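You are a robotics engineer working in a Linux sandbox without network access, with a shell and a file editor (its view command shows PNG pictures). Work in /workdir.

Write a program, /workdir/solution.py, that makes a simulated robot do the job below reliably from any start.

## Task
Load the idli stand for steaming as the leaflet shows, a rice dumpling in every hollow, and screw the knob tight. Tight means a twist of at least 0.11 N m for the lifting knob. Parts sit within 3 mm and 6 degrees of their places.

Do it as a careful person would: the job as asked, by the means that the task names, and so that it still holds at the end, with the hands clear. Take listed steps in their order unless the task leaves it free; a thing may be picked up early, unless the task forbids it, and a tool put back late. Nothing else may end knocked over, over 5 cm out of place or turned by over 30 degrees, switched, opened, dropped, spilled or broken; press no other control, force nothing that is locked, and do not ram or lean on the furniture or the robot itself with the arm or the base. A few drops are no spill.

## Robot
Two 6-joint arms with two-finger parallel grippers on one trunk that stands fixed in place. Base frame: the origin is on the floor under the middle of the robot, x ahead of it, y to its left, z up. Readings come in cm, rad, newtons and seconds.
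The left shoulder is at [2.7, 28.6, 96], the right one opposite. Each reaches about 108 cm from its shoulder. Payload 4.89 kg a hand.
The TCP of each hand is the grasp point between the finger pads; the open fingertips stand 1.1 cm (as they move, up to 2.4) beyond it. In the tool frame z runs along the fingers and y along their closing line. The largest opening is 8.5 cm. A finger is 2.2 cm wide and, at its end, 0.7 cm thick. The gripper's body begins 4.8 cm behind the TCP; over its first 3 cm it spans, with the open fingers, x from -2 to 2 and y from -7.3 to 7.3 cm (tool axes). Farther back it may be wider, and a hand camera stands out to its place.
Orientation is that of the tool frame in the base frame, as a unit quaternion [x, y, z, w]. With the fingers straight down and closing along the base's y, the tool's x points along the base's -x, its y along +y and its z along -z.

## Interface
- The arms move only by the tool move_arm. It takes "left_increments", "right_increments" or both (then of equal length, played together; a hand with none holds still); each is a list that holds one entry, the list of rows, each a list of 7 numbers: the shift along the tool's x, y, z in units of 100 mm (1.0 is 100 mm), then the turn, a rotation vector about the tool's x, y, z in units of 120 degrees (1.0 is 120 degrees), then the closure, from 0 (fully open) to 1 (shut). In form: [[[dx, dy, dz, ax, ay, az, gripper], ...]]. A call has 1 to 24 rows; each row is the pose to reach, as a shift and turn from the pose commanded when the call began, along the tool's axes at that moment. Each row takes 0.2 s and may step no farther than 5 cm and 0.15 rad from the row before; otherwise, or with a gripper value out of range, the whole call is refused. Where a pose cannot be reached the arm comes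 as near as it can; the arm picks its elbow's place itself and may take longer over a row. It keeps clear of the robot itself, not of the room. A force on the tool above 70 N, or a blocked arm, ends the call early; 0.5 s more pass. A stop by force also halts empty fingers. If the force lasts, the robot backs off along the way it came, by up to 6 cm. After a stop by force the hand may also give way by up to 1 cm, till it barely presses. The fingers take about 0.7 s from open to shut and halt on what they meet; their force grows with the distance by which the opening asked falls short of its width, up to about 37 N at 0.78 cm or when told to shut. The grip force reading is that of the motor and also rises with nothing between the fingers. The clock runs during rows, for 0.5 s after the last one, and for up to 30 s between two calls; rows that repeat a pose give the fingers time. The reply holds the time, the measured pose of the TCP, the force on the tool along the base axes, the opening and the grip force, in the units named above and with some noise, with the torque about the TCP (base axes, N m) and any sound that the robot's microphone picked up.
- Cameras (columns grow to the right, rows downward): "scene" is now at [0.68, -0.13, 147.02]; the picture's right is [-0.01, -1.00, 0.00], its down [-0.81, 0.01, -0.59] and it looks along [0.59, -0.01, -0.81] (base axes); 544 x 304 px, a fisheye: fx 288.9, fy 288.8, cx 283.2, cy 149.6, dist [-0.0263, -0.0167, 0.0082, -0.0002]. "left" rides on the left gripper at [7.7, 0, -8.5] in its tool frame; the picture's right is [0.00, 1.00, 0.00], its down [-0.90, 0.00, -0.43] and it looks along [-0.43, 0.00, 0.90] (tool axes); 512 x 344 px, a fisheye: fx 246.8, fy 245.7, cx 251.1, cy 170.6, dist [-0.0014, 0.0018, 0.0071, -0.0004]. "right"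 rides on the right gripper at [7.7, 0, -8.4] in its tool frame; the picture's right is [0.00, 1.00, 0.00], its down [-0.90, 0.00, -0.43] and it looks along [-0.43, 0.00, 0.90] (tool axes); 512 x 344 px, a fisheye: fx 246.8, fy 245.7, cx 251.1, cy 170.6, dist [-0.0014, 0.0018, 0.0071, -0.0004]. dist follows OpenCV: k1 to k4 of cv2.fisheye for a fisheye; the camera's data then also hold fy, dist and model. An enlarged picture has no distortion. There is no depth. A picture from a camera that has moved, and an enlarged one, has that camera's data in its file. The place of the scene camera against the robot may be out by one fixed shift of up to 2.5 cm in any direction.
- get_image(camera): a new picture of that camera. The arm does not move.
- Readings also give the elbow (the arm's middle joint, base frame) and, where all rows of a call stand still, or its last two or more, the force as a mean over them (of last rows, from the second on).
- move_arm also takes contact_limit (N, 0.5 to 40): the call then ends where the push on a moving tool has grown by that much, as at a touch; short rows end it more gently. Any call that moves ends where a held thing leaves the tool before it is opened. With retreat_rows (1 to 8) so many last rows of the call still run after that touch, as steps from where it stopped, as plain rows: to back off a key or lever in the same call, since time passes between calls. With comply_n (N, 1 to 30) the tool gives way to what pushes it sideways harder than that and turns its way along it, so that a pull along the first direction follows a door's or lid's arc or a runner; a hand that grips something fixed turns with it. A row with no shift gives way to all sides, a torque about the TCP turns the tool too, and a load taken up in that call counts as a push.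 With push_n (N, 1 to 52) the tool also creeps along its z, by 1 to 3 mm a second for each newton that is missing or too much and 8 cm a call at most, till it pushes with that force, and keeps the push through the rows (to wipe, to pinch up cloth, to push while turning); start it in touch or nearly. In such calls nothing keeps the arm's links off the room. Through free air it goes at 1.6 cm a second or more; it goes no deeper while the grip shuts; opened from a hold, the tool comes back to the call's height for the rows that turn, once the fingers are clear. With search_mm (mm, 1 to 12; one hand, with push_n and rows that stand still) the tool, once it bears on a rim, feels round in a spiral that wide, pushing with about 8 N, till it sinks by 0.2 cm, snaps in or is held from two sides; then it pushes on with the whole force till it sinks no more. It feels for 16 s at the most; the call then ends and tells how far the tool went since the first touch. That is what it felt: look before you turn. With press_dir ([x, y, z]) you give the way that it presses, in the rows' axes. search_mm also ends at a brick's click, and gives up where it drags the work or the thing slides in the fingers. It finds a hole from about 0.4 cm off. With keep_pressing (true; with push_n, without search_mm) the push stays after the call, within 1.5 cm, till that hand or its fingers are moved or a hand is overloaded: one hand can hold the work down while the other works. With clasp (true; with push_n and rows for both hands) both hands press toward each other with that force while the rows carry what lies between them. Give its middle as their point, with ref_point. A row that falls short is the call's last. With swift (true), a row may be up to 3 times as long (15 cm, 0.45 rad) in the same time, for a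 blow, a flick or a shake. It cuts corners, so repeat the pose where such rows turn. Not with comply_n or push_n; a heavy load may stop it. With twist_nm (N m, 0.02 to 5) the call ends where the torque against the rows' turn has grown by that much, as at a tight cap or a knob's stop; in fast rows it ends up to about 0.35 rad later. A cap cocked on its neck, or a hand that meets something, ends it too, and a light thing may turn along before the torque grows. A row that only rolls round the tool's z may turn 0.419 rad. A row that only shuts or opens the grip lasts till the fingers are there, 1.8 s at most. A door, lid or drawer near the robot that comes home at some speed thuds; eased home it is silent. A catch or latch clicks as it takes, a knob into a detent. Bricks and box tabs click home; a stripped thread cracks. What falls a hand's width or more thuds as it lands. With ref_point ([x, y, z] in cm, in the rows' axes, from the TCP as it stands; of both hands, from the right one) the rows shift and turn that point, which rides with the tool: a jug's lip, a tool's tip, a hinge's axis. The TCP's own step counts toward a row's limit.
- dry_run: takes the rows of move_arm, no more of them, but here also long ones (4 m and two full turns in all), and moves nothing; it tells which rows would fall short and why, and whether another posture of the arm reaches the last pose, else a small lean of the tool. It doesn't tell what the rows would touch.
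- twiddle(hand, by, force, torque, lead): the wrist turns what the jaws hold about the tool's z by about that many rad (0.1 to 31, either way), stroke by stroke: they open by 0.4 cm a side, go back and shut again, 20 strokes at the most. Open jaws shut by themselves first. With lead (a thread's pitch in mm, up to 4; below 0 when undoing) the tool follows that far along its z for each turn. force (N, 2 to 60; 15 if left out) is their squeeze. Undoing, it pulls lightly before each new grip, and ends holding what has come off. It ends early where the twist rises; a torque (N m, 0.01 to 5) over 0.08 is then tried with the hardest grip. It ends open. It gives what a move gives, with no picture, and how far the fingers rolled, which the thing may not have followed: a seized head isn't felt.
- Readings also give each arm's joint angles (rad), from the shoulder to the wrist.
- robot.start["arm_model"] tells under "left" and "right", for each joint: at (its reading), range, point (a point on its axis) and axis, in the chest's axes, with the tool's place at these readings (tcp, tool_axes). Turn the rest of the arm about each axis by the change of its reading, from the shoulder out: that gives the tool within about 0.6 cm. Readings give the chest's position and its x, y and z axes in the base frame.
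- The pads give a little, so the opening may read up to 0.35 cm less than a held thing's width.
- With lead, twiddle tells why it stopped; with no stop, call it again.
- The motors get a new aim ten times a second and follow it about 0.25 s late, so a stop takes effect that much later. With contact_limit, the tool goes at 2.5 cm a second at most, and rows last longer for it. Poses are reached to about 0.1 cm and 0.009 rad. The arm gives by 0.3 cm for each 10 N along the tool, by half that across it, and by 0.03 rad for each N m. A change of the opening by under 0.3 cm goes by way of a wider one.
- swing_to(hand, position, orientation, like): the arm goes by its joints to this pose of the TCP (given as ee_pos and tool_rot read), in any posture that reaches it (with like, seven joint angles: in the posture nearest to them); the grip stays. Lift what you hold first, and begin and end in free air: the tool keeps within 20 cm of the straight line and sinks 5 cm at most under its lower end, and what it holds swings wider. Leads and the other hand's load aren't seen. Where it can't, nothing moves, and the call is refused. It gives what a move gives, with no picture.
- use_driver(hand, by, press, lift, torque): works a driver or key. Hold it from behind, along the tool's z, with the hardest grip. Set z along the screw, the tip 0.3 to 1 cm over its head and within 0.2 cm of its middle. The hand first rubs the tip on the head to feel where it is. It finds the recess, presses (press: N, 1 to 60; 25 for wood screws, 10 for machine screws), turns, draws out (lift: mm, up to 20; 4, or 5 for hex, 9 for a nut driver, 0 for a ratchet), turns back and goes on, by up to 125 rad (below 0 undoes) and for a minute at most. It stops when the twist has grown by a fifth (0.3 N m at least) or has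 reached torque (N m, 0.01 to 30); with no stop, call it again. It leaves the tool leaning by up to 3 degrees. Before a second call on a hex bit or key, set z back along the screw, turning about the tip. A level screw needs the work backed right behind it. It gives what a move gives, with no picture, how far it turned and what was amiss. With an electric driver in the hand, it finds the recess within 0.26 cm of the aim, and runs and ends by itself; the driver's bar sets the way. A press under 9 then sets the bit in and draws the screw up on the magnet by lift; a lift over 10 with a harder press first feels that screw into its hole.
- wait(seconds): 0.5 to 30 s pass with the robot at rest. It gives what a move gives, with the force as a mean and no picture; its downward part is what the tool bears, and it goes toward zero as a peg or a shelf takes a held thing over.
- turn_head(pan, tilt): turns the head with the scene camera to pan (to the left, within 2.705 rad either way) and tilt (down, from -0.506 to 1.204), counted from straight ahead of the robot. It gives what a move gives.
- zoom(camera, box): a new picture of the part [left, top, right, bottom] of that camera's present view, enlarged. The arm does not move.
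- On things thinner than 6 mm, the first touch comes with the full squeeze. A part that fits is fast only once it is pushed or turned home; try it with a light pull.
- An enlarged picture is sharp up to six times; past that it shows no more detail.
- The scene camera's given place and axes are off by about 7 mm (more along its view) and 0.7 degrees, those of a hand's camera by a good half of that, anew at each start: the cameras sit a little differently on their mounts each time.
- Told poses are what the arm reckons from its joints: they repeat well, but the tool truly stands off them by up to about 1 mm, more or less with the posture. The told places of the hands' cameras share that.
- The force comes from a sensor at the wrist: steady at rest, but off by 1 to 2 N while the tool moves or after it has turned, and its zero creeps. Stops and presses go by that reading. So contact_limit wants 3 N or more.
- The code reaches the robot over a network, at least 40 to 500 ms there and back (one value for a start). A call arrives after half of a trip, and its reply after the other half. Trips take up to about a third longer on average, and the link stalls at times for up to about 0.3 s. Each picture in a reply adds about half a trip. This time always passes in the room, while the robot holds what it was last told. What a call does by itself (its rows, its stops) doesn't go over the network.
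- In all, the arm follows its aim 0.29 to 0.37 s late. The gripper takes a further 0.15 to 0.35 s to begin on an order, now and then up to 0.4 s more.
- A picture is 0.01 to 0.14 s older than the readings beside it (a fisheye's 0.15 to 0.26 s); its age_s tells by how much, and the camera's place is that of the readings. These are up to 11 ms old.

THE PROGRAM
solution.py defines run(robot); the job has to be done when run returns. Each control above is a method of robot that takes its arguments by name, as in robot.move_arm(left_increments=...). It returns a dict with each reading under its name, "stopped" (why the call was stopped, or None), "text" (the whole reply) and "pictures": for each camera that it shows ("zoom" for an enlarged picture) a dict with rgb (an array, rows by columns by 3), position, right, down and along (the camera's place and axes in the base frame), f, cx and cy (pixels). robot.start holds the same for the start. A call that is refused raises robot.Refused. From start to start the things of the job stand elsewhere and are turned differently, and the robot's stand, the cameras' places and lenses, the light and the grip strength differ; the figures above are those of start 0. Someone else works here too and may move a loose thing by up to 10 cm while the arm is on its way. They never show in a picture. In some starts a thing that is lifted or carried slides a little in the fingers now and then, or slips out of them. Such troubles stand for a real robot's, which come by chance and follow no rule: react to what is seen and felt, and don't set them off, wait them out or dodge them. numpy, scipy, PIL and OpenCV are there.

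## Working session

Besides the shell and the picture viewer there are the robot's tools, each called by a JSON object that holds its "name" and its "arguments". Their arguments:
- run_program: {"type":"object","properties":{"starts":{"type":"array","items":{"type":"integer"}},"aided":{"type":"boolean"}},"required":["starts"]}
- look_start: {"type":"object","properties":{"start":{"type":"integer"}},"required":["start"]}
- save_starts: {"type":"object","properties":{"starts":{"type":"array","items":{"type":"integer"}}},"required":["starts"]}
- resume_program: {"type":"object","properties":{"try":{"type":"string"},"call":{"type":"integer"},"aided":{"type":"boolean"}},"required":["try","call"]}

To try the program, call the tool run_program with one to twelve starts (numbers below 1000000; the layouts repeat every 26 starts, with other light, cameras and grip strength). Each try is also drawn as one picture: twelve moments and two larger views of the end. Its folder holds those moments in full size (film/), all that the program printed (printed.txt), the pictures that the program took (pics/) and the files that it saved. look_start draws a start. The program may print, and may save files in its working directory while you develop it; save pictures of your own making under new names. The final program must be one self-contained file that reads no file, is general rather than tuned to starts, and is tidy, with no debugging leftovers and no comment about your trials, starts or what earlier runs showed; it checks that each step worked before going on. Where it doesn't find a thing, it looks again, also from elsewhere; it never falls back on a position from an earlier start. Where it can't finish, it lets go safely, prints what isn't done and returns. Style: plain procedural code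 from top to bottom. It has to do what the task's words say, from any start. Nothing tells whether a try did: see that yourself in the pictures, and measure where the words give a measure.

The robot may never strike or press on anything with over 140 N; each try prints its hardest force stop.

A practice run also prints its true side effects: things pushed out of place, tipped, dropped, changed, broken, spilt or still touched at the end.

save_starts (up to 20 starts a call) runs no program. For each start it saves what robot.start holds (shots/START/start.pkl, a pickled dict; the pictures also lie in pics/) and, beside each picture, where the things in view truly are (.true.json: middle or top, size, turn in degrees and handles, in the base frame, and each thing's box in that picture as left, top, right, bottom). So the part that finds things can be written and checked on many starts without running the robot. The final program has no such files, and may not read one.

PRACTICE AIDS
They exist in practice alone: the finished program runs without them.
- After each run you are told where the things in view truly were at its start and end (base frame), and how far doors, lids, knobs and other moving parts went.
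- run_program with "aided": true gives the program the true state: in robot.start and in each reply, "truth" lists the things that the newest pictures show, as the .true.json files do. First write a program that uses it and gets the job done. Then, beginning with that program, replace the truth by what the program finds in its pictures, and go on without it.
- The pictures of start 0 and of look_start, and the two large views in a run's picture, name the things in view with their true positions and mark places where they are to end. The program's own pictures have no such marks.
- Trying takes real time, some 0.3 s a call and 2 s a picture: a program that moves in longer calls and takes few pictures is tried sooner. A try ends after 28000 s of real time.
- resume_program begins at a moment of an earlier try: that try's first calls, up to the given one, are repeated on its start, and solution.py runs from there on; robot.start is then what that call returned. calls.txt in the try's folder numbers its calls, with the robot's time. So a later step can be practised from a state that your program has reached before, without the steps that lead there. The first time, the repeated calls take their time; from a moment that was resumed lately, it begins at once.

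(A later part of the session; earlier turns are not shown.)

```bash
cd /workdir && ls && wc -l src/*.py
```

```text
build.py
core.py
dev.py
dev_collect.py
dev_search.py
dev_tq.py
dev_trace.py
dig.py
ds.py
lay.pkl
layouts.py
lib0.py
logs.py
mont.py
mounts.pkl
mounts_f.pkl
pics
runs
shots
solution.py
src
start0
t_bundle.py
t_cal.py
t_cal2.py
t_col.py
t_draw.py
t_find.py
t_fit.py
t_geo.py
t_knob.py
t_knob2.py
t_lay.py
t_miss.py
t_occ.py
t_plan.py
t_rod.py
t_slide.py
t_truth.py
t_yaw.py
   96 src/a_head.py
  154 src/b_arm.py
  144 src/c_see.py
  139 src/d_find.py
  139 src/e_plan.py
  194 src/f_look.py
  341 src/g_work.py
 1207 total
```

```bash
cd /workdir && cat src/a_head.py src/b_arm.py
```

```text
"""Load the idli stand in the leaflet's order and screw its knob tight.

Lengths are in cm and angles in rad. A pose is [x, y, z, heading, lean]: the TCP, the
direction in which the fingers point, and how far they lean from straight down. The
closing line of the fingers is always level.
"""
import itertools

import cv2
import numpy as np
from scipy.spatial.transform import Rotation

DEG = np.pi / 180
THIRD = 2 * np.pi / 3

# The table and the parts; heights count from a part's own underside.
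TABLE = 74.0
FOOT_R, FOOT_H, COLLAR_H, ROD_R, ROD_H, PITCH_MM = 6.04, 0.85, 1.6, 0.4, 15.1, 1.25
PLATE_R, PLATE_H, FACE_H, HUB_R, BORE_R = 7.75, 2.8, 1.32, 1.05, 0.44
HOLLOW_R, HOLLOW_OUT, NEST_H = 2.45, 4.47, 0.38
SPACER_H = 1.9
KNOB_R, KNOB_H = 1.7, 3.5
BALL_R, BALL_H = 1.76, 1.68
TRAY_SIDE, TRAY_H, TRAY_FLOOR = 20.0, 1.4, 0.4
LEAFLET_DEPTH, LEAFLET_WIDTH, LEAFLET_H = 19.3, 42.0, 26.5
TIER = PLATE_H + SPACER_H

# The round edges of the parts: x, y, radius, height of the near and of the far half, number of points.
CIRCLES = {"foot": [(0, 0, FOOT_R, FOOT_H, FOOT_H, 48)],
           "plate": [(0, 0, PLATE_R, 1.2, 1.5, 48), (0, 0, BORE_R, PLATE_H, 2.55, 12)]
           + [(HOLLOW_OUT * np.cos(a), HOLLOW_OUT * np.sin(a), HOLLOW_R, FACE_H, FACE_H, 24)
              for a in THIRD * np.arange(3)],
           "spacer": [(0, 0, HUB_R, 1.93, 1.97, 32), (0, 0, BORE_R, 1.8, 1.7, 16)],
           "knob": [(0, 0, 1.64, 1.95, 3.25, 40)]}
CIRCLES["rim"] = CIRCLES["plate"][:1]
SLIDE = np.eye(6)[:2]
SLIDE_AND_TURN = np.diag([1, 1, 0, 0, 0, 0.2])[[0, 1, 5]]
ROCK = np.diag([0.3, 0.3, 0.1, 0.05, 0.05, 0.2])

# Views for calibrating a hand's camera: heading and lean of the hand, slant of the line of sight, camera height.
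CALIBRATION_VIEWS = [(-70, 20, 35, 26), (0, 35, 48, 23), (70, 20, 35, 26), (0, 10, 33, 36)]

# The search: its area and grid, and the radius and height of the round patch that each small part makes.
AREA_X, AREA_Y, CELL = (57.0, 134.0), (-90.0, 56.0), 0.4
SURVEY_BOXES = {"left": [[190, 10, 380, 200], [50, 65, 240, 255]],
                "right": [[62, 12, 252, 202], [185, 25, 375, 215], [300, 45, 490, 235]]}
SURVEY_SPOTS = {"right": [(74, -22), (100, -20), (100, -50), (74, -50)],
                "left": [(74, 4), (100, 6), (100, 30), (74, 30)]}
FINGERS_ROW = 200
COUNT = {"plate": 3, "dumpling": 9, "spacer": 2, "knob": 1}
BLOB = {"dumpling": (1.75, 1.7), "spacer": (1.15, 1.1), "knob": (1.65, 2.3)}

# How each part is held: a point of the tool, the height on the part's axis where it goes, and the part's width there.
GRIP = {"foot": (np.array([0, 0, 0.8]), 12.5, 0.8), "plate": (np.array([0.95, 0, 2.37]), 1.58, 2.0),
        "spacer": (np.array([0.95, 0, 2.37]), 0.3, 2.05), "knob": (np.array([0, 0, 1.2]), 2.6, 3.35),
        "dumpling": (np.array([0, 0, 1.4]), BALL_H, 3.5)}
LEANS = {"foot": [25, 30, 35, 40, 45], "plate": [36, 32, 28, 40, 24, 44], "spacer": [27, 22, 32, 38, 44, 50],
         "knob": [15, 8, 22, 30, 38, 44, 50], "dumpling": [22, 15, 28, 8, 34, 40, 46, 52]}
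HEADINGS = np.arange(-100, 101, 4) * DEG
HOVER, PLAY, DROP, THREAD_H = 11.0, 0.75, 0.45, 0.7

# Where the knob is dabbed down round the rod's tip (ahead, aside), and the twist in N m that counts as tight.
DABS = sorted(((0.2 * column + 0.1 * (row % 2), 0.18 * row) for column in range(-4, 5) for row in range(-2, 3)),
              key=lambda dab: np.hypot(dab[0], 1.8 * dab[1]))[:30]
TIGHT = 0.165
PATIENCE = 8

# The arms.
SIDE = {"left": -1, "right": 1}
OTHER = {"left": "right", "right": "left"}
UPPER_ARM, FOREARM, WRIST_OFFSET, WRIST_LINK, TOOL_LENGTH = 42.5, 39.2, 13.4, 10.0, 24.2
FULL_OPENING = 8.5
CAMERA = np.array([7.7, 0, -8.5])
UPRIGHT_REACH = 87.0
REST = {"left": np.array([46.0, 30.0, 114.0, -25 * DEG, 35 * DEG]),
        "right": np.array([47.0, -38.0, 114.0, 10 * DEG, 35 * DEG])}


def wrap(angle, period=2 * np.pi):
    return (angle + period / 2) % period - period / 2


def unit(vectors):
    return vectors / np.linalg.norm(vectors, axis=-1, keepdims=True)


def bearing(angle):
    return np.stack([np.cos(angle), np.sin(angle), np.zeros_like(angle)], -1)


def raised(pose, height):
    return pose + np.array([0, 0, height, 0, 0])


def gap(a, b):
    return np.hypot(a[0] - b[0], a[1] - b[1])
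# ---------------------------------------------------------------- the arm's geometry

def axes_of(pose):
    """The tool's x, y and z as columns, for one pose or an array of poses."""
    ch, sh = np.cos(pose[..., 3]), np.sin(pose[..., 3])
    cl, sl = np.cos(pose[..., 4]), np.sin(pose[..., 4])
    return np.stack([np.stack([-ch * cl, -sh * cl, -sl], -1),
                     np.stack([-sh, ch, 0 * ch], -1),
                     np.stack([ch * sl, sh * sl, -cl], -1)], -1)


def poses_at(point, in_tool, headings, leans):
    """All poses with these headings and leans that put a point of the tool on a point of the room."""
    poses = np.array([[0, 0, 0, h, l] for l in np.atleast_1d(leans) for h in np.atleast_1d(headings)], float)
    poses[:, :3] = point - axes_of(poses) @ in_tool
    return poses


def shoulder(hand):
    return np.array([6.0, -42.0 * SIDE[hand], 96.0])


def straight_heading(hand, point):
    """The heading at which the fingers point along the arm."""
    way = point[:2] - shoulder(hand)[:2]
    return np.arctan2(way[1], way[0]) - SIDE[hand] * np.arcsin(WRIST_OFFSET / np.hypot(*way))


def posture(hand, poses):
    """The stretch that the arm has to spare (below 0: out of reach) and its two wrist housings."""
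    axes = axes_of(poses)
    along = axes[..., 2]
    wrist = poses[:, :3] - TOOL_LENGTH * along - shoulder(hand)
    span = np.maximum(np.hypot(wrist[:, 0], wrist[:, 1]), WRIST_OFFSET + 1)
    plane = np.arctan2(wrist[:, 1], wrist[:, 0]) - SIDE[hand] * np.arcsin(WRIST_OFFSET / span)
    normal = bearing(plane + np.pi / 2)
    link = unit(np.cross(along, normal))
    inner = wrist - WRIST_LINK * link
    outer = inner - SIDE[hand] * WRIST_OFFSET * normal
    spare = UPPER_ARM + FOREARM - 0.4 - np.linalg.norm(outer, axis=1)
    roll = np.arccos(np.clip(-np.sum(link * axes[..., 0], 1), -1, 1))
    awkward = (roll > 2.75) | (np.abs(np.sum(along * normal, 1)) > 0.8) | (span < 24)
    return np.where(awkward, -9.0, spare), inner + shoulder(hand), outer + shoulder(hand)


def tip_length(opening):
    """How far the fingertips stand beyond the TCP."""
    return 2.4 - 1.3 * ((opening - 1) / 7.5) ** 2


def hand_balls(opening):
    """The gripper as balls [x, y, z, radius] in the tool frame."""
    half, tip = opening / 2, tip_length(opening)
    finger = [[x, half + 0.35, tip - 0.35, 0.38] for x in (-0.75, 0, 0.75)]
    finger += [[x, half + 0.65, tip - back, 0.72] for x in (-0.45, 0.45) for back in (1.4, 2.2, 3.1)]
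    finger += [[0, half + 1.1, tip - 4.4, 1.3], [0, half + 2.2, tip - 5.3, 1.3], [0, half / 2 + 3.8, -5.8, 1.4],
               [0, 5.0, -8.3, 1.6], [0, 2.3, -8.0, 2.1], [-4.4, 0.8, -9.7, 1.25], [-4.4, 0.8, -11.2, 1.25]]
    finger += [[x, half / 2 + 1.2, -5.0, 0.9] for x in (-1.0, 1.0)]
    body = [[0, 0, -7.6, 2.0], [8.0, 0, -10.2, 2.0], [5.0, 0, -11.6, 1.0], [0, 0, -24.2, 5.0]]
    body += [[0, 0, z, 4.0] for z in (-13.0, -16.0, -20.0)]
    return np.array(finger + [[x, -y, z, r] for x, y, z, r in finger] + body)


def in_box_axes(x, y, box):
    """Distances from the two middle lines of a rectangle [x, y, turn, half depth, half width]."""
    x, y, c, s = x - box[0], y - box[1], np.cos(box[2]), np.sin(box[2])
    return np.abs(c * x + s * y), np.abs(c * y - s * x)


def outside_box(x, y, box):
    ahead, aside = in_box_axes(x, y, box)
    return np.maximum(ahead - box[3], aside - box[4])


def distances(job, points, posts):
    """From each point to the wall, the tray's rim, the leaflet or a post [x, y, radius, top, rounding]."""
    x, y, z = np.moveaxis(points - [0, 0, TABLE], -1, 0)
    least = y - job["wall"]
    for post_x, post_y, radius, top, rounding in posts:
        out, over = np.hypot(x - post_x, y - post_y) - radius, z + TABLE - top
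        outside = np.hypot(np.maximum(out, 0), np.maximum(over, 0))
        least = np.minimum(least, outside + np.minimum(np.maximum(out, over), 0) - rounding)
    if job["tray"] is not None:
        least = np.minimum(least, np.hypot(outside_box(x, y, job["tray"]) + 0.3, np.maximum(z - TRAY_H + 0.4, 0)) - 0.4)
    if job["leaflet"] is not None:
        ahead, aside = in_box_axes(x, y, job["leaflet"])
        slope = unit(np.array([LEAFLET_DEPTH / 2, LEAFLET_H]))
        off_face = ahead * slope[1] - (LEAFLET_H - z) * slope[0]
        past_ridge = np.maximum((z - LEAFLET_H) * slope[1] - ahead * slope[0], 0)
        past_side = np.maximum(aside - LEAFLET_WIDTH / 2, 0)
        least = np.minimum(least, np.sqrt(off_face ** 2 + past_ridge ** 2 + past_side ** 2) - 0.3)
    return least


def clearance(job, hand, poses, balls, posts):
    """The least gap that the hand's balls and the wrist keep, for each pose."""
    _, inner, outer = posture(hand, poses)
    points = poses[:, None, :3] + np.einsum("nij,kj->nki", axes_of(poses), balls[:, :3])
    points = np.concatenate([points, inner[:, None], outer[:, None], (inner + outer)[:, None] / 2], 1)
    radii = np.concatenate([balls[:, 3], [6.0, 7.0, 5.0]])
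    behind = np.concatenate([balls[:, 2] < -7, [True] * 3])
    least = np.minimum(distances(job, points, posts), np.where(behind, points[..., 2] - TABLE, 99))
    return np.min(least - radii - 0.3 * behind, 1)


def along_path(poses, step, turn=0.12):
    """Poses at even steps along straight legs through the given poses, without the first."""
    legs = []
    for a, b in zip(poses[:-1], poses[1:]):
        count = int(np.ceil(max(np.linalg.norm(b[:3] - a[:3]) / step, np.hypot(*(b[3:] - a[3:])) / turn, 1)))
        legs.append(a + (b - a) * np.linspace(0, 1, count + 1)[1:, None])
    return np.concatenate(legs)


# ---------------------------------------------------------------- moving

def tool_axes(job, hand):
    return Rotation.from_quat(job["now"][hand + "_tool_rot"]).as_matrix()


def pose_of(job, hand):
    axes = tool_axes(job, hand)
    heading = straight_heading(hand, np.array(job["now"][hand + "_ee_pos"]))
    heading += wrap(np.arctan2(-axes[0, 1], axes[1, 1]) - heading)
    lean = np.arctan2(axes[:, 2] @ bearing(heading), -axes[2, 2])
    return np.array([*job["now"][hand + "_ee_pos"], heading, lean])


def send(job, hand, rows, **options):
    rows = [[float(v) for v in row] + [float(job["closure"][hand])] for row in rows]
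    job["now"] = job["robot"].move_arm(**{hand + "_increments": [rows]}, **options)
    return job["now"]["stopped"]


def move(job, hand, poses, step=3.5, **options):
    """Go through the poses on straight legs and come to rest. Gives the reason if the arm was stopped."""
    path = list(along_path([pose_of(job, hand), *poses], step))
    path += [path[-1]] * 2
    place, axes = np.array(job["now"][hand + "_ee_pos"]), tool_axes(job, hand)
    for first in range(0, len(path), 24):
        part = path[first:first + 24]
        rows = [[*(axes.T @ (pose[:3] - place) / 10),
                 *(Rotation.from_matrix(axes.T @ axes_of(pose)).as_rotvec() / THIRD)] for pose in part]
        stopped = send(job, hand, rows, **options)
        if stopped:
            return stopped
        place, axes = part[-1][:3], axes_of(part[-1])
    return None


def set_fingers(job, hand, opening):
    job["closure"][hand] = np.clip(1 - opening / FULL_OPENING, 0, 1)
    send(job, hand, [[0] * 6] * 3)
    return job["now"][hand + "_grip_width"]
```

```bash
cd /workdir && cat src/f_look.py
```

```text
# ---------------------------------------------------------------- looking about

def look(job, hand, box=None):
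    robot = job["robot"]
    reply = robot.get_image(camera=hand) if box is None else robot.zoom(camera=hand, box=box)
    pic = mounted(prepared(reply["pictures"][hand if box is None else "zoom"], tool_axes(job, hand)), job["mount"][hand])
    return toned(pic, job["table"][hand]) if hand in job["table"] else pic


def holding(job):
    return job["held"] is not None and abs(job["now"][job["hand"] + "_grip_width"] - GRIP[job["held"]][2]) < 0.35


def go(job, hand, poses):
    """Move through free air."""
    stopped = move(job, hand, poses)
    if job["held"] and not holding(job):
        raise RuntimeError(f"the {job['held']} slipped out of the fingers")
    if stopped:
        raise RuntimeError(f"the {hand} hand was stopped on its way")


def travel(job, hand, goal):
    """Take the hand and its load to a pose on a clear way."""
    start, balls = pose_of(job, hand), hand_balls(job["now"][hand + "_grip_width"])
    if gap(start, goal) < 0.3 and np.abs(start - goal)[2:].max() < 0.2:
        return
    if job["held"] and hand == job["hand"]:
        balls = np.vstack([balls, load_balls(job["held"], goal[4])])
    go(job, hand, plan_way(job, hand, start, goal, balls, obstacles(job)))


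def take_over(job, hand):
    """Make room for this hand, and go by its own measure of the stand."""
    travel(job, OTHER[hand], REST[OTHER[hand]])
    job["stand"] = job["axis"].get(hand, job["stand"])


def view(job, hand, target, aside, lean, slant, height):
    """A picture of a target from that side, slant (in degrees) and height, or from as near to there as the arm gets."""
    balls, posts = hand_balls(FULL_OPENING), obstacles(job)
    for easing in np.linspace(0, 1, 21):
        heading = straight_heading(hand, target) + aside * DEG * (1 - easing)
        eye = target + [0, 0, height] - bearing(heading) * height * np.tan((slant + easing * (58 - slant)) * DEG)
        pose = poses_at(eye, CAMERA, heading, (lean + easing * (40 - lean)) * DEG)
        if posture(hand, pose)[0][0] > 1 and clearance(job, hand, pose, balls, posts)[0] > 2:
            travel(job, hand, pose[0])
            break
    return look(job, hand)


def stand_is_at(job, base, share=1.0):
    shift = share * (base - job["stand"]) * [1, 1, 0]
    job["stand"] = job["stand"] + shift
    job["axis"] = {hand: axis + shift for hand, axis in job["axis"].items()}


def take_stock(job, pics):
    """Note where the tray and the loose parts are."""
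    job["tray"], job["things"] = find_box(pics, TRAY_SIDE / 2, TRAY_SIDE / 2, 1.0) or job["tray"], []

    def free(points):
        x, y = points[..., 0], points[..., 1]
        clear = (y > job["wall"] + 1) & (x > 59) & (x < 120)
        if job["leaflet"] is not None:
            clear &= outside_box(x - 8, y, np.add(job["leaflet"], [0, 0, 0, 8, 0])) > 0.8
        for centre in [thing["base"] for thing in job["things"] if thing["kind"] == "plate"]:
            clear &= np.hypot(x - centre[0], y - centre[1]) > PLATE_R
        for place in job["empty"]:
            clear &= np.hypot(x - place[0], y - place[1]) > 1.5
        return clear & (np.hypot(x - job["stand"][0], y - job["stand"][1]) > FOOT_R + 0.5)

    for centre, _ in find_discs(pics, PLATE_R, FACE_H, COUNT["plate"] - job["plates"], free):
        base, axes, _ = max((plate_pose(pic, centre - [0, 0, FACE_H]) for pic in pics), key=lambda pose: pose[2])
        job["things"].append({"kind": "plate", "base": base, "yaw": yaw_of(axes)})
    for kind in BLOB:
        grid = on_support(job, table_grid(0, 0.3))
        for base in find_small(pics, kind, grid[free(grid) & (grid[..., 1] < 38)], COUNT[kind] - used(job, kind)):
            job["things"].append({"kind": kind, "base": base})


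def close_pictures(job):
    """Pictures of all parts of the table from above, with the fingers blanked out."""
    pics = []
    for hand, spots in SURVEY_SPOTS.items():
        take_over(job, hand)
        for spot in spots:
            pic = view(job, hand, np.array([*spot, TABLE]), 0, 18, 25, 33)
            pic["rgb"][FINGERS_ROW:] = pic["colour"][FINGERS_ROW:] = np.nan
            pics.append(toned(pic, job["table"][hand]))
    return pics


def first_look(job):
    """Find the wall, the leaflet and the bare stand in enlarged pictures from the hands' places of rest."""
    for hand in SIDE:
        go(job, hand, [raised(pose_of(job, hand), 5), REST[hand]])
    pics = []
    for hand in SIDE:
        own = [look(job, hand, box) for box in SURVEY_BOXES[hand]]
        job["table"][hand] = table_colour(own)
        pics += [toned(pic, job["table"][hand]) for pic in own]
    job["wall"], job["leaflet"] = find_wall(pics), find_box(pics, LEAFLET_DEPTH / 2, LEAFLET_WIDTH / 2, 0)
    found = find_discs(pics, FOOT_R, FOOT_H, 1) or find_discs(close_pictures(job), FOOT_R, FOOT_H, 1)
    if not found:
        raise RuntimeError("the stand was not found")
    stand_is_at(job, found[0][0])


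def calibrate(job, hand):
    """Find how the hand's camera sits on its mount, and the stand's axis, from views of the foot from several sides."""
    take_over(job, hand)
    pics = {}
    for side in CALIBRATION_VIEWS * 3:
        pics[side] = view(job, hand, job["stand"], *side)
        base, _, quality = find_round(pics[side], "foot", job["stand"], 11)
        if quality > 0.45 and gap(base, job["stand"]) > 2:
            stand_is_at(job, base)
            pics = {}
        if len(pics) == len(CALIBRATION_VIEWS):
            mount, base, quality = fit_mount(list(pics.values()), job["stand"])
            if quality > 0.55 and np.abs(mount[:3]).max() < 2:
                job["mount"][hand], job["axis"][hand], job["stand"] = mount, base, base
                return
    raise RuntimeError("the stand's foot could not be measured")


def measure(job, pic, thing):
    """Set a loose thing's place from a close picture. Tells whether it is there."""
    kind = thing["kind"]
    if kind == "plate":
        base, axes, quality = find_round(pic, kind, thing["base"], 2)
    else:
        found = find_small([pic], kind, on_support(job, around(thing["base"], 2, 0.125)), 1)
        if not found:
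            return False
        base, axes, quality = fit(pic, kind, found[0], np.eye(3), SLIDE, (0.3, 0.3) if kind == "spacer" else (0.6, 0.4, 0.3))
    if quality > 0.35:
        thing.update(base=base, yaw=yaw_of(axes))
    return quality > 0.35


def check_stand(job, pic):
    """Make sure that the stand is where it was, and follow small shifts. Gives its top plate's place and axes."""
    if job["plates"]:
        base, axes, quality = fit(pic, "plate", top_plate(job), turned(job["yaw"]), ROCK)
    else:
        base, axes, quality = fit(pic, "foot", job["stand"], np.eye(3), SLIDE)
    covered_up = job["held"] == "plate"
    if quality < (0.1 if covered_up else 0.25) or gap(base, job["stand"]) > 0.8:
        raise RuntimeError("the stand is not seen where it was")
    if not covered_up:
        stand_is_at(job, base, 1 - 0.15 / max(gap(base, job["stand"]), 0.15))
        job["yaw"] += wrap(yaw_of(axes) - job["yaw"])
    return base, axes


def count_if_on_rod(job, pic, kind):
    """Look for the next plate, spacer or knob in its place on the rod, and count it if it is there."""
    if kind == "plate":
        base, axes, quality = find_round(pic, kind, seat(job), 0.9)
        there = quality > 0.4 and gap(base, job["stand"]) < 1.2
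        if there:
            job.update(below=job["yaw"], yaw=yaw_of(axes), filled=set(), turns=0)
    else:
        there = np.nanmax(blob_scores(pic, kind, around(seat(job) + [0, 0, BLOB[kind][1]], 0.8, 0.2))) > 0.35
    job[kind + "s"] += bool(there)
    return there


def inspect_stand(job, hand):
    """Find the stand from above, even if it has been moved, and see what is on it."""
    take_over(job, hand)
    scores = []
    for aside in (0, 45, -45, 20, -20):
        pic = view(job, hand, top_plate(job) if job["plates"] else job["stand"], aside, 20, 32, 27)
        if next_part(job) in ("plate", "spacer", "knob") and not job["held"]:
            count_if_on_rod(job, pic, next_part(job))
        if job["plates"]:
            base, axes, quality = fit(pic, "plate", *find_round(pic, "plate", top_plate(job), 11)[:2], ROCK, (0.4, 0.3))
        else:
            base, axes, quality = find_round(pic, "foot", job["stand"], 11)
        if quality < 0.33:
            continue
        turn, moved = wrap(yaw_of(axes) - job["yaw"], THIRD), gap(base, job["stand"]) > 1
        job["yaw"], job["below"] = job["yaw"] + turn, job["below"] + turn * moved
        stand_is_at(job, base, 1 if moved else 1 / (len(scores) + 1))
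        scores = [] if moved else scores + [hollow_scores(pic, base, turned(job["yaw"]))]
        if len(scores) == 2:
            if job["plates"] > job["spacers"]:
                job["filled"] = {number for number, score in enumerate(np.mean(scores, 0))
                                 if score > (0.8 if number in job["filled"] else 1.1)}
            return
    raise RuntimeError("the stand was not found")
```

```bash
cd /workdir && cat src/g_work.py
```

```text
# ---------------------------------------------------------------- handling

def let_go(job, pose):
    """Open the fingers a little and draw the hand straight up to a pose."""
    set_fingers(job, job["hand"], opening_for(job["held"]) - 0.3)
    job["held"] = None
    go(job, job["hand"], [pose])


def take_hold(job, hand, kind, pose):
    """Go down gently to a grip from above it and shut the fingers."""
    job["hand"], start = hand, pose_of(job, hand)
    go(job, hand, [raised(pose, 4)])
    job["held"] = kind
    if not move(job, hand, [pose], step=1, contact_limit=5) or pose_of(job, hand)[2] < pose[2] + 0.25:
        set_fingers(job, hand, GRIP[kind][2] - (0.6 if kind == "dumpling" else 1.5))
    if not holding(job):
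        let_go(job, start)
        raise RuntimeError(f"the fingers did not get hold of the {kind}")


def lower(job, pose, limit=6):
    """Let the load down till it bears on something. Gives how far over the pose that was."""
    move(job, job["hand"], [raised(pose, -0.4)], step=1, contact_limit=limit)
    return pose_of(job, job["hand"])[2] - pose[2]


def choose(job, kind, target, yaw):
    """The two grips, the hand and the thing for the next part; things near the stand go first."""
    things = sorted((thing for thing in job["things"] if thing["kind"] == kind),
                    key=lambda thing: gap(thing["base"], job["stand"]))
    plans = []
    for thing in things:
        for hand in ("left", "right") if kind == "plate" else ("right", "left"):
            turn = None if yaw is None else yaw - thing["yaw"]
            plans.append((*plan_transfer(job, hand, kind, thing, target, turn), hand, thing))
            if plans[-1][0] > 1.45:
                break
        if max(plan[0] for plan in plans) > 1:
            break
    best = max(plans, key=lambda plan: plan[0], default=[0])
    if best[0] <= 0:
        raise RuntimeError(f"no {kind} was found where a hand can take it")
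    return best[1:]


def fetch(job, kind, target, yaw=None):
    """Pick up a part for a place on the stand. Gives the heading and lean to put it there with."""
    for _ in range(5):
        pick, put, hand, thing = choose(job, kind, target, yaw)
        take_over(job, hand)
        set_fingers(job, hand, opening_for(kind))
        travel(job, hand, raised(pick, HOVER))
        expected = thing["base"]
        if not measure(job, look(job, hand), thing):
            job["empty"].append(expected)
            raise RuntimeError(f"the {kind} is not where it was seen")
        pick = grip_poses(kind, thing["base"], pick[3], pick[4])
        score = grip_scores(job, hand, kind, pick, HOVER, obstacles(job, thing))[0]
        if gap(expected, thing["base"]) < (0.8 if score > 1.2 else 0.2):
            break
    take_hold(job, hand, kind, pick[0])
    job["things"], job["origin"] = [other for other in job["things"] if other is not thing], thing["base"]
    go(job, hand, [raised(pick[0], 5)])
    if yaw is not None:
        put[3] += np.clip(wrap(yaw - thing["yaw"] - put[3] + pick[0, 3], THIRD), -3 * DEG, 3 * DEG)
    return put[3:]


def set_down(job):
    """Put the load back on the table, at the free spot nearest to where it came from."""
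    hand, kind = job["hand"], job["held"]
    take_over(job, hand)
    radius, lean = PLATE_R if kind == "plate" else KNOB_R, pose_of(job, hand)[4:]
    spots = on_support(job, around(job["origin"], 30, 1.5))
    spots = spots[(distances(job, spots, obstacles(job)) > radius + 0.3) & (spots[:, 0] > 60 + radius) & (spots[:, 1] < 38)]
    for spot in sorted(spots, key=lambda spot: gap(spot, job["origin"])):
        poses, scores = rate_grips(job, hand, kind, spot, HOVER, lean, obstacles(job))
        if scores.max() > 0.8:
            pose = poses[0, np.argmax(scores)]
            travel(job, hand, raised(pose, 5))
            if lower(job, pose, 4) < 1.2:
                return let_go(job, raised(pose, HOVER))
            job["things"].append({"kind": "dumpling", "base": spot})
            break
    raise RuntimeError(f"the {kind} could not be set down")


def find_rod(job, kind, pose):
    """Lower a part on to the rod, feeling for it where it does not go on at once. Tells whether it reached its seat."""
    hand, short = job["hand"], lower(job, pose)
    if kind == "knob":
        highest = short
        for ahead, aside in DABS[1:3] + DABS:
            if short < max(0.28, highest - 0.28) or not holding(job):
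                return holding(job)
            spot = pose + [*(ahead * bearing(pose[3]) + aside * bearing(pose[3] + np.pi / 2)), 0, 0]
            go(job, hand, [raised(pose_of(job, hand), highest + 0.4 - short), raised(spot, highest + 0.4)])
            short = lower(job, spot)
            highest = max(highest, short)
        return False
    for width in (5, 9):
        if short < 0.6 or not holding(job):
            break
        down = tool_axes(job, hand).T @ [0, 0, -1]
        send(job, hand, [[0] * 6] * 3, push_n=6, search_mm=width, press_dir=down.tolist())
        short = lower(job, np.array([*pose_of(job, hand)[:2], *pose[2:]]))
    return short < 1.2 and holding(job)


def thread(job, kind):
    """Put a plate, a spacer or the knob on the rod."""
    grip = fetch(job, kind, seat(job), job["yaw"] if kind == "plate" and job["plates"] else None)
    hand, rise = job["hand"], rise_over_rod(kind, seat(job))
    travel(job, hand, raised(grip_poses(kind, seat(job), *grip)[0], rise))
    check_stand(job, look(job, hand))
    pose = grip_poses(kind, seat(job), *grip)[0]
    go(job, hand, [raised(pose, rise - 0.6)])
    if not find_rod(job, kind, pose):
        raise RuntimeError(f"the {kind} did not go on the rod")
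    let_go(job, np.array([*pose_of(job, hand)[:2], pose[2] + max(rise, 7), *grip]))
    job["grip"], pic = grip, look(job, hand)
    if not count_if_on_rod(job, pic, kind):
        raise RuntimeError(f"the {kind} is not seen on the rod")
    check_stand(job, pic)


def askew(job):
    """The turn that would bring the top plate's hollows over those below, if it is worth making."""
    turn = wrap(job["below"] - job["yaw"], THIRD)
    free = job["plates"] > max(job["spacers"], 1) and not job["knobs"] and job["turns"] < 4
    return turn if free and abs(turn) > (3.5 if job["filled"] else 1.5) * DEG else 0


def turn_plate(job):
    """Turn the top plate on the rod. The grip it was put on with is preferred, as that leaves its hub as it lies."""
    job["turns"] += 1
    turn, rise = np.clip(askew(job), -30 * DEG, 30 * DEG), max(rise_over_rod("plate", top_plate(job)), 7)
    (heading, lean), shifts, plans = job["grip"], np.arange(-90, 91, 3) * DEG, []
    for hand in SIDE:
        ends = [grip_poses("plate", top_plate(job), heading + shifts + part, lean) for part in (0, turn / 2, turn)]
        scores = np.min([grip_scores(job, hand, "plate", poses, rise, obstacles(job)) for poses in ends], 0)
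        scores = np.where(scores > 0, scores + 2 - np.abs(shifts) + (hand == job["hand"]), -1)
        plans.append((scores.max(), hand, heading + shifts[np.argmax(scores)]))
    score, hand, heading = max(plans)
    if score < 0:
        return
    take_over(job, hand)
    pick, put = grip_poses("plate", top_plate(job), [heading, heading + turn], lean)
    set_fingers(job, hand, opening_for("plate"))
    travel(job, hand, raised(pick, rise))
    take_hold(job, hand, "plate", pick)
    move(job, hand, along_path([pick, raised(put, 0.1)], 1, 0.04))
    let_go(job, raised(put, rise))
    job["grip"], job["yaw"] = put[3:], job["yaw"] + turn
    check_stand(job, look(job, hand))


def fill_hollow(job):
    """Lay a dumpling in the empty hollow that is farthest away."""
    nests = hollows_of(top_plate(job), turned(job["yaw"]), NEST_H + DROP)
    number = max({0, 1, 2} - job["filled"], key=lambda number: gap(nests[number], shoulder("right")))
    grip = fetch(job, "dumpling", nests[number])
    hand, rise = job["hand"], rise_over_rod("dumpling", nests[number])
    travel(job, hand, raised(grip_poses("dumpling", nests[number], *grip)[0], rise))
    nest = hollows_of(*check_stand(job, look(job, hand)), NEST_H + DROP)[number]
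    pose = grip_poses("dumpling", nest, *grip)[0]
    go(job, hand, [raised(pose, rise)])
    short = lower(job, raised(pose, 0.4), 4) + 0.4
    if 2 < short < 4 and holding(job):
        job["filled"].add(number)
    if short > 1 or not holding(job):
        raise RuntimeError("the dumpling did not get down to its hollow")
    let_go(job, raised(pose, max(rise, 9)))
    job["filled"].add(number)
    pic = look(job, hand)
    if hollow_scores(pic, *check_stand(job, pic))[number] < 1:
        raise RuntimeError("the dumpling is not seen in its hollow")


def shift_stand(job, spot):
    """Lift the stand by its rod and set it a little nearer, where both arms can work on it."""
    leans, posts, plans = np.array(LEANS["foot"]) * DEG, obstacles(job, "stand"), []
    above = [0, 0, np.clip(seat(job)[2] - TABLE - 10.4, 0, 3.4)]
    for hand in job["axis"]:
        picks, here = rate_grips(job, hand, "foot", job["stand"] + above, 7, leans, posts)
        there = rate_grips(job, hand, "foot", spot + above, 7, leans, posts)[1]
        best = np.unravel_index(np.argmax(np.minimum(here, there)), here.shape)
        plans.append((np.minimum(here, there)[best], hand, tuple(picks[best][3:])))
    score, hand, grip = max(plans)
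    if score <= 0:
        raise RuntimeError("the stand is out of reach")
    take_over(job, hand)
    set_fingers(job, hand, opening_for("foot"))
    travel(job, hand, raised(grip_poses("foot", job["stand"] + above, *grip)[0], 7))
    check_stand(job, look(job, hand))
    pick, put = [grip_poses("foot", base + above, *grip)[0] for base in (job["stand"], spot)]
    swept = job["stand"] + np.linspace(0, 1, 20)[:, None] * (spot - job["stand"])
    lift = 1.0 if distances(job, swept, posts).min() > (PLATE_R if job["plates"] else FOOT_R) + 0.3 else 4.5
    take_hold(job, hand, "foot", pick)
    move(job, hand, [raised(pick, lift), raised(put, lift)], step=0.6)
    if holding(job):
        lower(job, np.array([*pose_of(job, hand)[:2], *put[2:]]))
    stand_is_at(job, job["stand"] + (pose_of(job, hand) - pick)[:3])
    let_go(job, raised(pose_of(job, hand), 7))
    inspect_stand(job, hand)


def mean_twist(job, hand):
    readings = []
    for _ in range(7):
        send(job, hand, [[0] * 6])
        readings.append(job["now"][hand + "_ft_torque"][2])
    return np.mean(readings)


def screw_knob(job):
    """Run the knob down its thread, then tighten it by slow strokes, pressing a little so that the stand stays put."""
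    sunk = [0, 0, 0.1 - min(job["rolled"] * PITCH_MM / (20 * np.pi), THREAD_H)]
    posts = obstacles(job, "knob")
    plans = [(hand, *rate_grips(job, hand, "knob", seat(job) + sunk, 4.5, np.zeros(1), posts)) for hand in SIDE]
    hand, poses, scores = max(plans, key=lambda plan: plan[2].max())
    grip = poses[0, np.argmax(scores), 3:]
    take_over(job, hand)
    job["hand"] = hand
    set_fingers(job, hand, opening_for("knob"))
    travel(job, hand, raised(grip_poses("knob", seat(job) + sunk, *grip)[0], 4.5))
    check_stand(job, look(job, hand))
    if move(job, hand, grip_poses("knob", seat(job) + sunk, *grip), step=1, contact_limit=5):
        raise RuntimeError("the fingers did not get round the knob")
    for _ in range(6):
        job["now"] = job["robot"].twiddle(hand=hand, by=14, force=15, torque=0.07, lead=PITCH_MM)
        job["rolled"] += job["now"]["fingers rolled"]
        seated = "twist" in (job["now"]["stopped"] or "") and job["rolled"] > 25
        if seated:
            break
    set_fingers(job, hand, opening_for("knob"))
    if not seated:
        raise RuntimeError("the knob did not run down its thread")
    pose = np.array([*pose_of(job, hand)[:3], grip[0] + 0.3, 0])
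    go(job, hand, [pose])
    zero = mean_twist(job, hand)
    job["held"] = "knob"
    set_fingers(job, hand, GRIP["knob"][2] - 1.5)
    for turn in (0.4, 0.55, 0.7, 0.85):
        move(job, hand, along_path([pose_of(job, hand), pose - [0, 0, 0.25, turn, 0]], 1, 0.05), twist_nm=0.4)
        job["tight"] = holding(job) and mean_twist(job, hand) - zero > TIGHT
        if job["tight"]:
            break
    let_go(job, raised(pose_of(job, hand), 5))
    if not job["tight"]:
        raise RuntimeError("the knob did not come tight")


# ---------------------------------------------------------------- the job

def free_hand(job):
    """Open a hand that has lost its load, and draw it up clear of the rod."""
    hand = job["hand"]
    if job["held"] and not holding(job):
        set_fingers(job, hand, opening_for(job["held"]))
        job["held"] = None
    pose = pose_of(job, hand)
    if pose[2] < TABLE + ROD_H + 7:
        move(job, hand, [raised(pose, TABLE + ROD_H + 7 - pose[2])])


def get_bearings(job):
    """Find the stand and everything loose, at the start and after any setback."""
    free_hand(job)
    if job["axis"]:
        hands = [hand for hand in ("right", "left") if hand in job["axis"] and not (job["held"] and hand == job["hand"])]
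        inspect_stand(job, hands[0])
    else:
        first_look(job)
        calibrate(job, "right")
    if job["held"]:
        set_down(job)
    if next_part(job):
        take_stock(job, close_pictures(job))


def next_step(job):
    spot, kind = stand_spot(job), next_part(job)
    if kind and gap(spot, job["stand"]) > 0 and job["shifts"] < 4:
        job["shifts"] += 1
        shift_stand(job, spot)
    elif "left" not in job["axis"]:
        calibrate(job, "left")
    elif askew(job):
        turn_plate(job)
    elif kind == "dumpling":
        fill_hollow(job)
    elif kind:
        thread(job, kind)
    else:
        screw_knob(job)


def load_stand(job):
    """Work step by step; after a setback look at everything anew. Gives the last setback if too many come in a row."""
    setbacks, sure, most = 0, False, 0
    while not job["tight"]:
        try:
            if not sure:
                get_bearings(job)
            sure = True
            next_step(job)
        except (RuntimeError, job["robot"].Refused) as trouble:
            setbacks, sure = setbacks + 1, False
            if setbacks == PATIENCE:
                return trouble
            print(f"Looking again, as {trouble}.")
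        done = sum(used(job, kind) for kind in COUNT)
        if done > most:
            setbacks, most = 0, done
        if setbacks % 4 == 0:
            job["empty"] = []
    return None


def run(robot):
    job = {"robot": robot, "now": robot.start, "closure": {"left": 0, "right": 0}, "hand": "left", "held": None,
           "mount": {hand: np.zeros(6) for hand in SIDE}, "table": {}, "axis": {},
           "wall": -68.0, "leaflet": None, "tray": None, "things": [], "empty": [], "origin": None,
           "stand": np.array([200, 0, TABLE]), "shifts": 0, "plates": 0, "spacers": 0, "knobs": 0, "filled": set(),
           "yaw": 0.0, "below": 0.0, "turns": 0, "grip": np.array([0, 36 * DEG]), "rolled": 0.0, "tight": False}
    trouble = load_stand(job)
    if trouble:
        missing = ", ".join(f"{COUNT[kind] - used(job, kind)} {kind}" for kind in COUNT if used(job, kind) < COUNT[kind])
        print(f"Not done, as {trouble}. The knob is not tight. Parts not on the stand: {missing or 'none'}.")
    try:
        if holding(job):
            above = pose_of(job, job["hand"])
            lower(job, raised(above, TABLE + 2 - above[2]), 4)
            let_go(job, above)
        free_hand(job)
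        for hand in SIDE:
            travel(job, hand, REST[hand])
    except (RuntimeError, robot.Refused) as trouble:
        print(f"The hands are not back at rest, as {trouble}.")
```

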